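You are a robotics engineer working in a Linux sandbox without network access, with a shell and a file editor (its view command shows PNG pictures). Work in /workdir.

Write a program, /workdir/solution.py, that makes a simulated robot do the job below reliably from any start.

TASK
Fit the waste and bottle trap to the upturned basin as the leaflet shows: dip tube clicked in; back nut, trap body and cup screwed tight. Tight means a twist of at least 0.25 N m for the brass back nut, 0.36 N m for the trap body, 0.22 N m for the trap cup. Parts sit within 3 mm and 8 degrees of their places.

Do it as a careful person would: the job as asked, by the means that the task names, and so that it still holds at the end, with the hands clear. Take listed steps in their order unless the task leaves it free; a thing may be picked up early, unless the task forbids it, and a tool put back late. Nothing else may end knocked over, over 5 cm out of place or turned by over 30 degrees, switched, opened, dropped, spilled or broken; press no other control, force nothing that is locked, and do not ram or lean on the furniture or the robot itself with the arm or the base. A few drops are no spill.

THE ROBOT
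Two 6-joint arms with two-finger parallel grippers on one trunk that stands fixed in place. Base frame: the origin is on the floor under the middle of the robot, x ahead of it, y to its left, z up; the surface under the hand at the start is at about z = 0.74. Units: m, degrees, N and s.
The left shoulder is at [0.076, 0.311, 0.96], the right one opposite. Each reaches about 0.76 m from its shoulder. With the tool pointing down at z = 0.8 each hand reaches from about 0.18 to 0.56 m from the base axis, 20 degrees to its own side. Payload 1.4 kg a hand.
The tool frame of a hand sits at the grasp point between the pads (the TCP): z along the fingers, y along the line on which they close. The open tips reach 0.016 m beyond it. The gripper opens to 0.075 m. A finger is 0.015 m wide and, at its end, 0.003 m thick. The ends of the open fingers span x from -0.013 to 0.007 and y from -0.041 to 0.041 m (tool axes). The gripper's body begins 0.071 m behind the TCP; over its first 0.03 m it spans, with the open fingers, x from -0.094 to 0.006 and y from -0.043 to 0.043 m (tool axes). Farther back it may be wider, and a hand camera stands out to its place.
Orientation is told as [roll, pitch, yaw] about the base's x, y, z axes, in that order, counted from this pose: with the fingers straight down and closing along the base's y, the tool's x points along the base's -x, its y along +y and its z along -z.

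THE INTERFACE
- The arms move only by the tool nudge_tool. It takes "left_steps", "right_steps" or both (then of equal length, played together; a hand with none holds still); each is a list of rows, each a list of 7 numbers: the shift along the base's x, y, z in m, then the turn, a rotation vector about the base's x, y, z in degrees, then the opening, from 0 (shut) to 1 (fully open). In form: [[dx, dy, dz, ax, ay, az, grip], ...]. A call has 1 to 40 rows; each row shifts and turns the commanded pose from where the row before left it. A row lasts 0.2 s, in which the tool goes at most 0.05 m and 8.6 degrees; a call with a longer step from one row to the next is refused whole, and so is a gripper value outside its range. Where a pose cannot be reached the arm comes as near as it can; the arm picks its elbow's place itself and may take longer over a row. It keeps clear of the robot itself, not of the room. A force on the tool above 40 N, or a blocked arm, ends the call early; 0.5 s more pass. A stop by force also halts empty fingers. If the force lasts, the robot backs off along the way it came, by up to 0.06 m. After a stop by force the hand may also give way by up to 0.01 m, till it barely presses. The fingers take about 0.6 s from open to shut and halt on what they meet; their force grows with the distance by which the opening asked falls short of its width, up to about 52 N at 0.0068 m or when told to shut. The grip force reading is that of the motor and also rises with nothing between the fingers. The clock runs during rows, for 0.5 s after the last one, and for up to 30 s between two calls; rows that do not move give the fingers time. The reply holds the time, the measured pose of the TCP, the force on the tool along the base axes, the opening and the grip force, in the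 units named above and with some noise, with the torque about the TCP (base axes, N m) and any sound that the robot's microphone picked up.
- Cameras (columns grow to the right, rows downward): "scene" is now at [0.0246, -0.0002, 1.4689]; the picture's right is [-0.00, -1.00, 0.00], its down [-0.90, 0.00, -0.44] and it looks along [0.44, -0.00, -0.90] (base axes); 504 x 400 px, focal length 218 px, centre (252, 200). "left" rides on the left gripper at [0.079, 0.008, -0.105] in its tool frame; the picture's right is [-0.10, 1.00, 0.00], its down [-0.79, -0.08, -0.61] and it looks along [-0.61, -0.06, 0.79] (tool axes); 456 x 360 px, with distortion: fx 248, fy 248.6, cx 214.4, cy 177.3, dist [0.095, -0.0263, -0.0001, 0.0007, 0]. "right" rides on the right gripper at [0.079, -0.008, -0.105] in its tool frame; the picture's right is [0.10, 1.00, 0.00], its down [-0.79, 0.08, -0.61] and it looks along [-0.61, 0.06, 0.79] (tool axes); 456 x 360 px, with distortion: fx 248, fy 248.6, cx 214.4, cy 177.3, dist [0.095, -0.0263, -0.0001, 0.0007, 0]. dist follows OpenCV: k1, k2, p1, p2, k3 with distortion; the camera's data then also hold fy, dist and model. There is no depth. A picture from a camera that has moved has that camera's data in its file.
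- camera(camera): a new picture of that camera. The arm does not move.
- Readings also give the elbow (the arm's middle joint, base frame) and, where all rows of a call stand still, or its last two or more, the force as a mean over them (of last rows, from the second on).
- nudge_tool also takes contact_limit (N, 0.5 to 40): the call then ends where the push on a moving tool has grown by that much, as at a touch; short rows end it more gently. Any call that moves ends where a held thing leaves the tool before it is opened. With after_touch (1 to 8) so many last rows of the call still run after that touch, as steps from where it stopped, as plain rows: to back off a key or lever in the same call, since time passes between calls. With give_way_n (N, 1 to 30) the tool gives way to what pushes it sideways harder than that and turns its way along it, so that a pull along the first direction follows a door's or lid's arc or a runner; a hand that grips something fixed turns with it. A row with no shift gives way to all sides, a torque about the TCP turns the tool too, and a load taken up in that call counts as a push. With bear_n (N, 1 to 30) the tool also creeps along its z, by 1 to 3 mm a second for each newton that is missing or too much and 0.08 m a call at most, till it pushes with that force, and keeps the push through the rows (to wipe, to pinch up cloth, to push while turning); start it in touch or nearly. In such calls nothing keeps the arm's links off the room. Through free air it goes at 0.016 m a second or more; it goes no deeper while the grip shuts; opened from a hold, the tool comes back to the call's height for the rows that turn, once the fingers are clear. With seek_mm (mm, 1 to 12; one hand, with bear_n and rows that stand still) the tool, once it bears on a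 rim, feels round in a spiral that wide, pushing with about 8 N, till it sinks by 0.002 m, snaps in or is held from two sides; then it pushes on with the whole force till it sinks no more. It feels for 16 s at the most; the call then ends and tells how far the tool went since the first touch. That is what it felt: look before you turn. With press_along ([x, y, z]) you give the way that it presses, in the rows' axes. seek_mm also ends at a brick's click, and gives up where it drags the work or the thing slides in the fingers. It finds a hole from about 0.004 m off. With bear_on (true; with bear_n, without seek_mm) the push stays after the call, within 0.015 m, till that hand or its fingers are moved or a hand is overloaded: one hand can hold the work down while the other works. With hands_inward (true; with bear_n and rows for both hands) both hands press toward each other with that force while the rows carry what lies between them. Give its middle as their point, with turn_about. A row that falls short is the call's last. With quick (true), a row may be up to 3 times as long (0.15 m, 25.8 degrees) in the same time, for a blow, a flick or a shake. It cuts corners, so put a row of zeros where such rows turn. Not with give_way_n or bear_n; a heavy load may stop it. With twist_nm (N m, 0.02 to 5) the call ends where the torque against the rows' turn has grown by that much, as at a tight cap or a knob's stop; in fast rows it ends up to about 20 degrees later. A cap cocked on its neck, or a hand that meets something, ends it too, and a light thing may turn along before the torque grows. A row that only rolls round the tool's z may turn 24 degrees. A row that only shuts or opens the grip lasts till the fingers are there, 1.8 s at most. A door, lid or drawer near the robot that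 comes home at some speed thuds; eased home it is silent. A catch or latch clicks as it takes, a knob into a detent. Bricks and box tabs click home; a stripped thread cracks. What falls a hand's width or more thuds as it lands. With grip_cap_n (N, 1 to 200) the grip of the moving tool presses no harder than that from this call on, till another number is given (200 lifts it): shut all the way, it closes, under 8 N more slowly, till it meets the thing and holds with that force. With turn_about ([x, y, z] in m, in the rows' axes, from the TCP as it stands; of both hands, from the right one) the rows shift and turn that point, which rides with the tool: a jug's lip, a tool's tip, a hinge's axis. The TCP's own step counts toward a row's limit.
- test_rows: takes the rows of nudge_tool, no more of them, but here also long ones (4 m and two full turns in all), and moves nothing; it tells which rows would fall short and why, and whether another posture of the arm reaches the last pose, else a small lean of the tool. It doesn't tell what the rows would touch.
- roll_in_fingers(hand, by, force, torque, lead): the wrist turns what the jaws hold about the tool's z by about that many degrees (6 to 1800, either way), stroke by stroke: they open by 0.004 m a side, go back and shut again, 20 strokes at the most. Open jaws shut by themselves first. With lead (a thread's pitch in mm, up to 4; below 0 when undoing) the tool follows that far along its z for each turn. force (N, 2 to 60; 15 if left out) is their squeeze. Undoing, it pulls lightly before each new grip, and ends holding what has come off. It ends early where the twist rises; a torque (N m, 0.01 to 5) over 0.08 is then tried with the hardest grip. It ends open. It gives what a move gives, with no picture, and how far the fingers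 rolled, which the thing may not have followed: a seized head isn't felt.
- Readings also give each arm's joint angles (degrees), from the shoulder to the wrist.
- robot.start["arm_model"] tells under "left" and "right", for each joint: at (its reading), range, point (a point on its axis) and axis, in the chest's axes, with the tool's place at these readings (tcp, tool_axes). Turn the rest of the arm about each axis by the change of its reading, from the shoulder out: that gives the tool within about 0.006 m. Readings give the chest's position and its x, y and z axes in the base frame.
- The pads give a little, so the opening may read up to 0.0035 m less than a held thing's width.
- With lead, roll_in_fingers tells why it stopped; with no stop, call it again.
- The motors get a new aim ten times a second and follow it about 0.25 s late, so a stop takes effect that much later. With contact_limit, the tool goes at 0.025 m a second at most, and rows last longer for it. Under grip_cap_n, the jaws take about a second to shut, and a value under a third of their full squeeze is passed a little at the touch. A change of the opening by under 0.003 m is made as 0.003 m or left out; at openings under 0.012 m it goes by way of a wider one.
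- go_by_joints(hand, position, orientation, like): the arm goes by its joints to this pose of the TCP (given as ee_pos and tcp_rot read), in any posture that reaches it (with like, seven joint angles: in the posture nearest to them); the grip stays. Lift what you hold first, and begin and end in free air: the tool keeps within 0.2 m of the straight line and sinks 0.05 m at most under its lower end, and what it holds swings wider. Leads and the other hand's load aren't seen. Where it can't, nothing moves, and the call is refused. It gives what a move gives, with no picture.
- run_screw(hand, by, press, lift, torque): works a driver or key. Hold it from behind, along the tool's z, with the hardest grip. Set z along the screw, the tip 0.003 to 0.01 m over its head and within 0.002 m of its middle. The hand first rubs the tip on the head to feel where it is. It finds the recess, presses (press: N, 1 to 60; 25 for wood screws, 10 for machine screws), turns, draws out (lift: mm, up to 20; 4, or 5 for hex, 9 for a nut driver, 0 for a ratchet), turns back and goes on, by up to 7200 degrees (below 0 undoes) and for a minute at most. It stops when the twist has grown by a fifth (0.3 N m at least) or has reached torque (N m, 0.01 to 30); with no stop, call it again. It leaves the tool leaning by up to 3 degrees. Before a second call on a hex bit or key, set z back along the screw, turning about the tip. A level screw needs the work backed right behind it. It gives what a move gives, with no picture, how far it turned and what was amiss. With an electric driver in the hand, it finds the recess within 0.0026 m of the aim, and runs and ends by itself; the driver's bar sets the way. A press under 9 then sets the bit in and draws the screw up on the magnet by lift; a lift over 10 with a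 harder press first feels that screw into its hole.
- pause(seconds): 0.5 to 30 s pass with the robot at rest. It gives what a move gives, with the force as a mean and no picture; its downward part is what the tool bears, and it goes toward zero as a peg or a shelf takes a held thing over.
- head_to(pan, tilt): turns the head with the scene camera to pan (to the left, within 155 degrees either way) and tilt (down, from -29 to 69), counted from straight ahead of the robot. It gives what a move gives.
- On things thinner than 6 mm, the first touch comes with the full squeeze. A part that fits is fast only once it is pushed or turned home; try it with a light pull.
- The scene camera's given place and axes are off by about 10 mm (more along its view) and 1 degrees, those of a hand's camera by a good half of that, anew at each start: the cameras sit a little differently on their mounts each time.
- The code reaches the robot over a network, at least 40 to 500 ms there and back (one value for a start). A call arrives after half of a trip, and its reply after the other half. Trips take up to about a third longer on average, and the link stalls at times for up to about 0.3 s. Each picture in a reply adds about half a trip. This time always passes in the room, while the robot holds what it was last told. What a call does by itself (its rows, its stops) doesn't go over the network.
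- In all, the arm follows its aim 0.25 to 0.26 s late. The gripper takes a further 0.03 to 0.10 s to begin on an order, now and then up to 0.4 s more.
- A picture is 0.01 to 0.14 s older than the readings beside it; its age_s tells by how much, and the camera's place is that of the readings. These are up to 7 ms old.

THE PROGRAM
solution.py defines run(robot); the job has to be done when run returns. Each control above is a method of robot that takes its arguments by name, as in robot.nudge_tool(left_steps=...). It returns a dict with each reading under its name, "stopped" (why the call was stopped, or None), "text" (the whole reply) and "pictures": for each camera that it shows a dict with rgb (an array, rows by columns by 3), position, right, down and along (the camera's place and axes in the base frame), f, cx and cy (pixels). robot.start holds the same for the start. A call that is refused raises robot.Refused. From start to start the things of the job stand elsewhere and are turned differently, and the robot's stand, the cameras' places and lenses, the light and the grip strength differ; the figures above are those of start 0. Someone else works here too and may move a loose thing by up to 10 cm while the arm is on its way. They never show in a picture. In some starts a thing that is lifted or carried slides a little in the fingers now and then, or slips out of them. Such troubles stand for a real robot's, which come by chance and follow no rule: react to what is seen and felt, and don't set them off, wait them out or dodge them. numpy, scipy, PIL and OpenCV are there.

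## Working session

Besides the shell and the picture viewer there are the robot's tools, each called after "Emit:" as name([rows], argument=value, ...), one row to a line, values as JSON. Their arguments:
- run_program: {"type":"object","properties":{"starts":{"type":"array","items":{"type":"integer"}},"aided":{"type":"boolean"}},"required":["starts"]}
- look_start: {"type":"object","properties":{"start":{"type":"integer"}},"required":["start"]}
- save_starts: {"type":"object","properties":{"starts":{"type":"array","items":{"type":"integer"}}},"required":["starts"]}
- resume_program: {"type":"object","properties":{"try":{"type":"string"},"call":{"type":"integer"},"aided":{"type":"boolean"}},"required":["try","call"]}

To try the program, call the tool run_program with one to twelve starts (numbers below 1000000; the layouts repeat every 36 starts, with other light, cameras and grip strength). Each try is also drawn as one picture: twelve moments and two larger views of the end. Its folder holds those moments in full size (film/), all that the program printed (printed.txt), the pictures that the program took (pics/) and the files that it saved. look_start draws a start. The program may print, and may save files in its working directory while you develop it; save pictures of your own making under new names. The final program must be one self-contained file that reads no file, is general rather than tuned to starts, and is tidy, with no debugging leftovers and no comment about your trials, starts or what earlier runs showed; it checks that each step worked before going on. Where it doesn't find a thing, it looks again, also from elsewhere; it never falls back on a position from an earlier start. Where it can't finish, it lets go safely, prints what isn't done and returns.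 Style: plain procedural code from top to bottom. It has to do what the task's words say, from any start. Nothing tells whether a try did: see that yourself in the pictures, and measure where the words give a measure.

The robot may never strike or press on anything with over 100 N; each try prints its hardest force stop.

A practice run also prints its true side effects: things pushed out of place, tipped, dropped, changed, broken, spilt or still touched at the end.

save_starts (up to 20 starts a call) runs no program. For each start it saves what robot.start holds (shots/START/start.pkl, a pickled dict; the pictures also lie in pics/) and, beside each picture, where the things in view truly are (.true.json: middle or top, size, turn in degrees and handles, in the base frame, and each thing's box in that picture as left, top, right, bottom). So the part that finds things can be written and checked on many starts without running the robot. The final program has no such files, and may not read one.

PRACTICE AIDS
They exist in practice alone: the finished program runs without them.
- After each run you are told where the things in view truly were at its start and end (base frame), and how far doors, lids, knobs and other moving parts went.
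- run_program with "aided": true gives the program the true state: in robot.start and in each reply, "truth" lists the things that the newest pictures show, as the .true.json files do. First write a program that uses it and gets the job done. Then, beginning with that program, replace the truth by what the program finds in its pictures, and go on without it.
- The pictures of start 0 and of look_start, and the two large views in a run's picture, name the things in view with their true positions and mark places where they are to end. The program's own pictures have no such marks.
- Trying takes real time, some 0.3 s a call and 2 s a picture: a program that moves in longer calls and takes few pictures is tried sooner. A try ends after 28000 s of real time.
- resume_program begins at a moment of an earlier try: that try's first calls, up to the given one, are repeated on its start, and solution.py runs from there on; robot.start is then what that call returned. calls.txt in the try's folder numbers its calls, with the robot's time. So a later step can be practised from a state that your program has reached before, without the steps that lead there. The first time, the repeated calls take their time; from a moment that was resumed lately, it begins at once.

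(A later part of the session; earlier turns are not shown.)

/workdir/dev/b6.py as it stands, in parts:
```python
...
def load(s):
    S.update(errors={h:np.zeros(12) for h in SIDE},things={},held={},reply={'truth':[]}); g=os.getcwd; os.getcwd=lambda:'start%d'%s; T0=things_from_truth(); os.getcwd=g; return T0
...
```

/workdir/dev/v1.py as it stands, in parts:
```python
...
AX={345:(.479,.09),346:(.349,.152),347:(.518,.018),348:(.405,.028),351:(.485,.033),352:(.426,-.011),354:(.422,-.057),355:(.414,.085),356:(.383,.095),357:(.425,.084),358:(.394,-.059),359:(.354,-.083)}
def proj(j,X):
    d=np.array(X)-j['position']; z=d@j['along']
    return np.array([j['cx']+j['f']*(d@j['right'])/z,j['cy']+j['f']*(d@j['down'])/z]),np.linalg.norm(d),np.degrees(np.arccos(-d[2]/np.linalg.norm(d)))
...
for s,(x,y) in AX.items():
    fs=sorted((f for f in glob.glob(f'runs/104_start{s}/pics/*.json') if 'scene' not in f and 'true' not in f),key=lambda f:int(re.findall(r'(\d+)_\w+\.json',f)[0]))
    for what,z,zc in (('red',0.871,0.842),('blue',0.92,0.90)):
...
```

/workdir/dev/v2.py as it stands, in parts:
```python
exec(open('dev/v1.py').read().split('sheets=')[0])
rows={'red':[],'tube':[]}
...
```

View /workdir/dev/z.png

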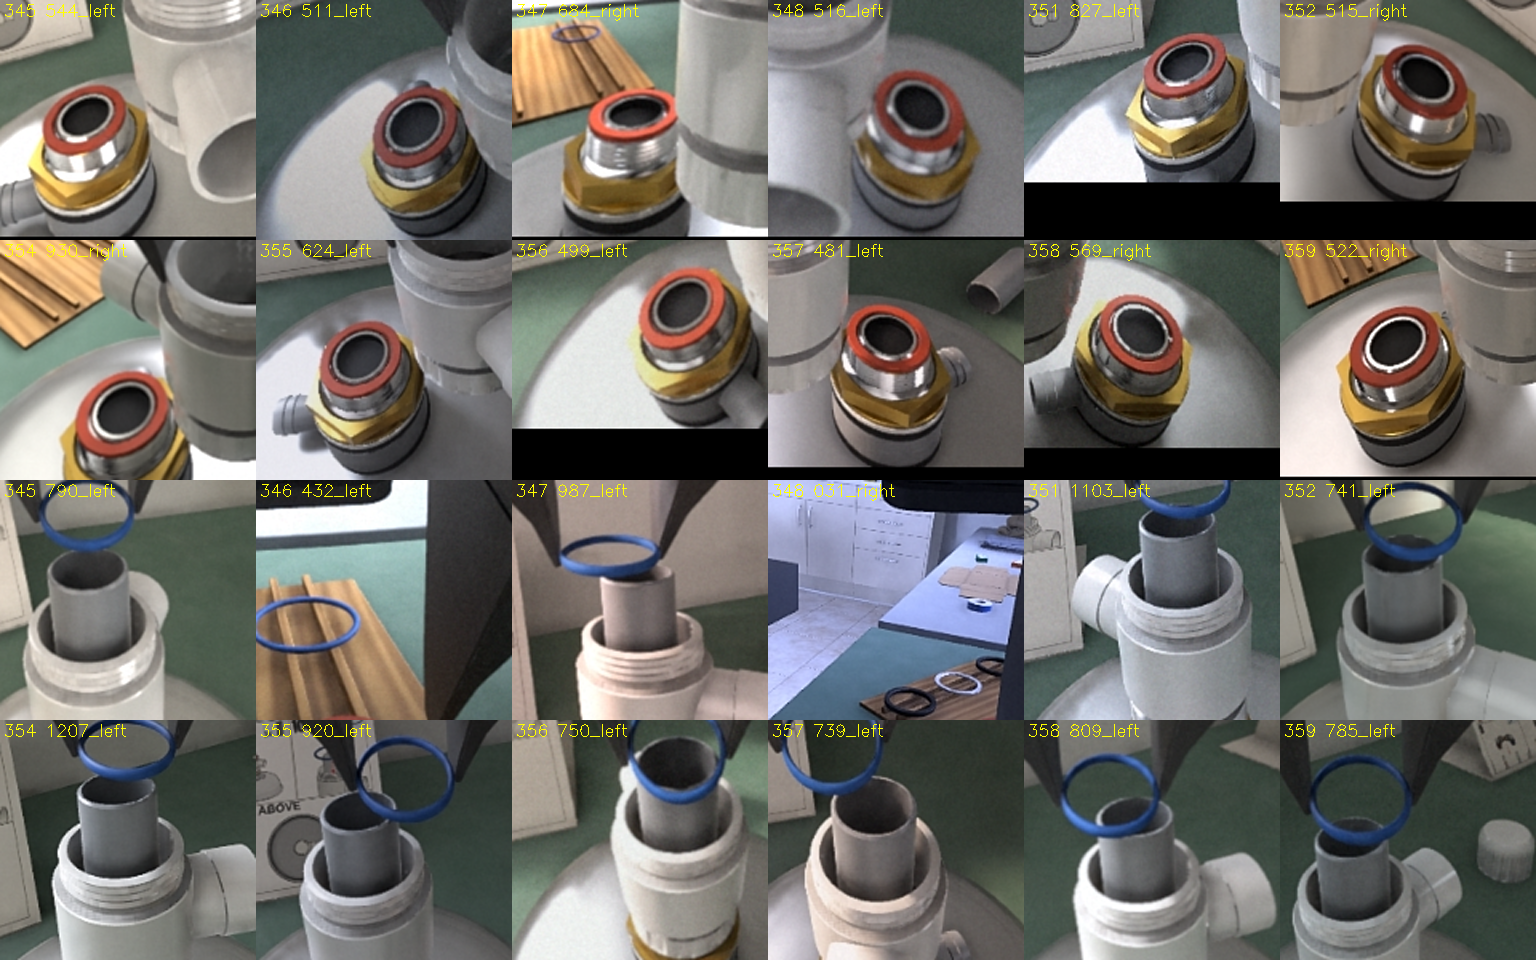

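```bash
cd /workdir; cat > dev/v3.py <<'EOF'
exec(open('dev/v1.py').read().split('sheets=')[0])
rows=[]
for s,lo,hi in ((346,690,807),(348,690,895)):
    x,y=AX[s]; ts=[]
    for f in sorted(glob.glob(f'runs/104_start{s}/pics/*.json')):
        n=int(re.findall(r'(\d+)_\w+\.json',f)[0]); j=json.load(open(f))
        if 'scene' in f or not lo<n<hi: continue
        uv,d,sl=proj(j,(x,y,0.935))
        if 0.1<d<0.2 and 40<uv[0]<416 and 40<uv[1]<320:
            im=cv2.copyMakeBorder(cv2.imread(f[:-4]+'png'),200,200,200,200,0); u,v=uv.astype(int)
            t=cv2.resize(im[v+115:v+285,u+115:u+285],(220,220))[::-1,::-1].copy(); cv2.putText(t,f'{s} {n}',(3,16),0,0.55,(0,255,255),1); ts.append(t)
    rows.append(np.hstack([ts[i] for i in np.linspace(0,len(ts)-1,6).astype(int)]))
cv2.imwrite('dev/z.png',np.vstack(rows))
EOF
python3 dev/v3.py; cmp solution.py runs/104_start359/solution.py && echo "solution.py is the version that was run"; grep -cE "DEV|# dev|open\(|pickle|truth|^class " solution.py
```

```text
solution.py is the version that was run
0
```

View /workdir/dev/z.png

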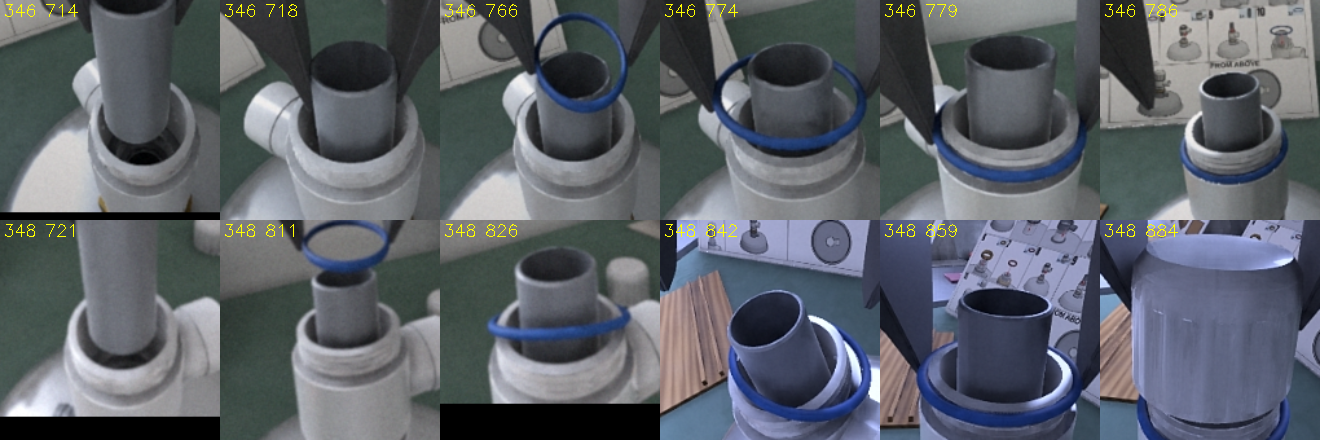

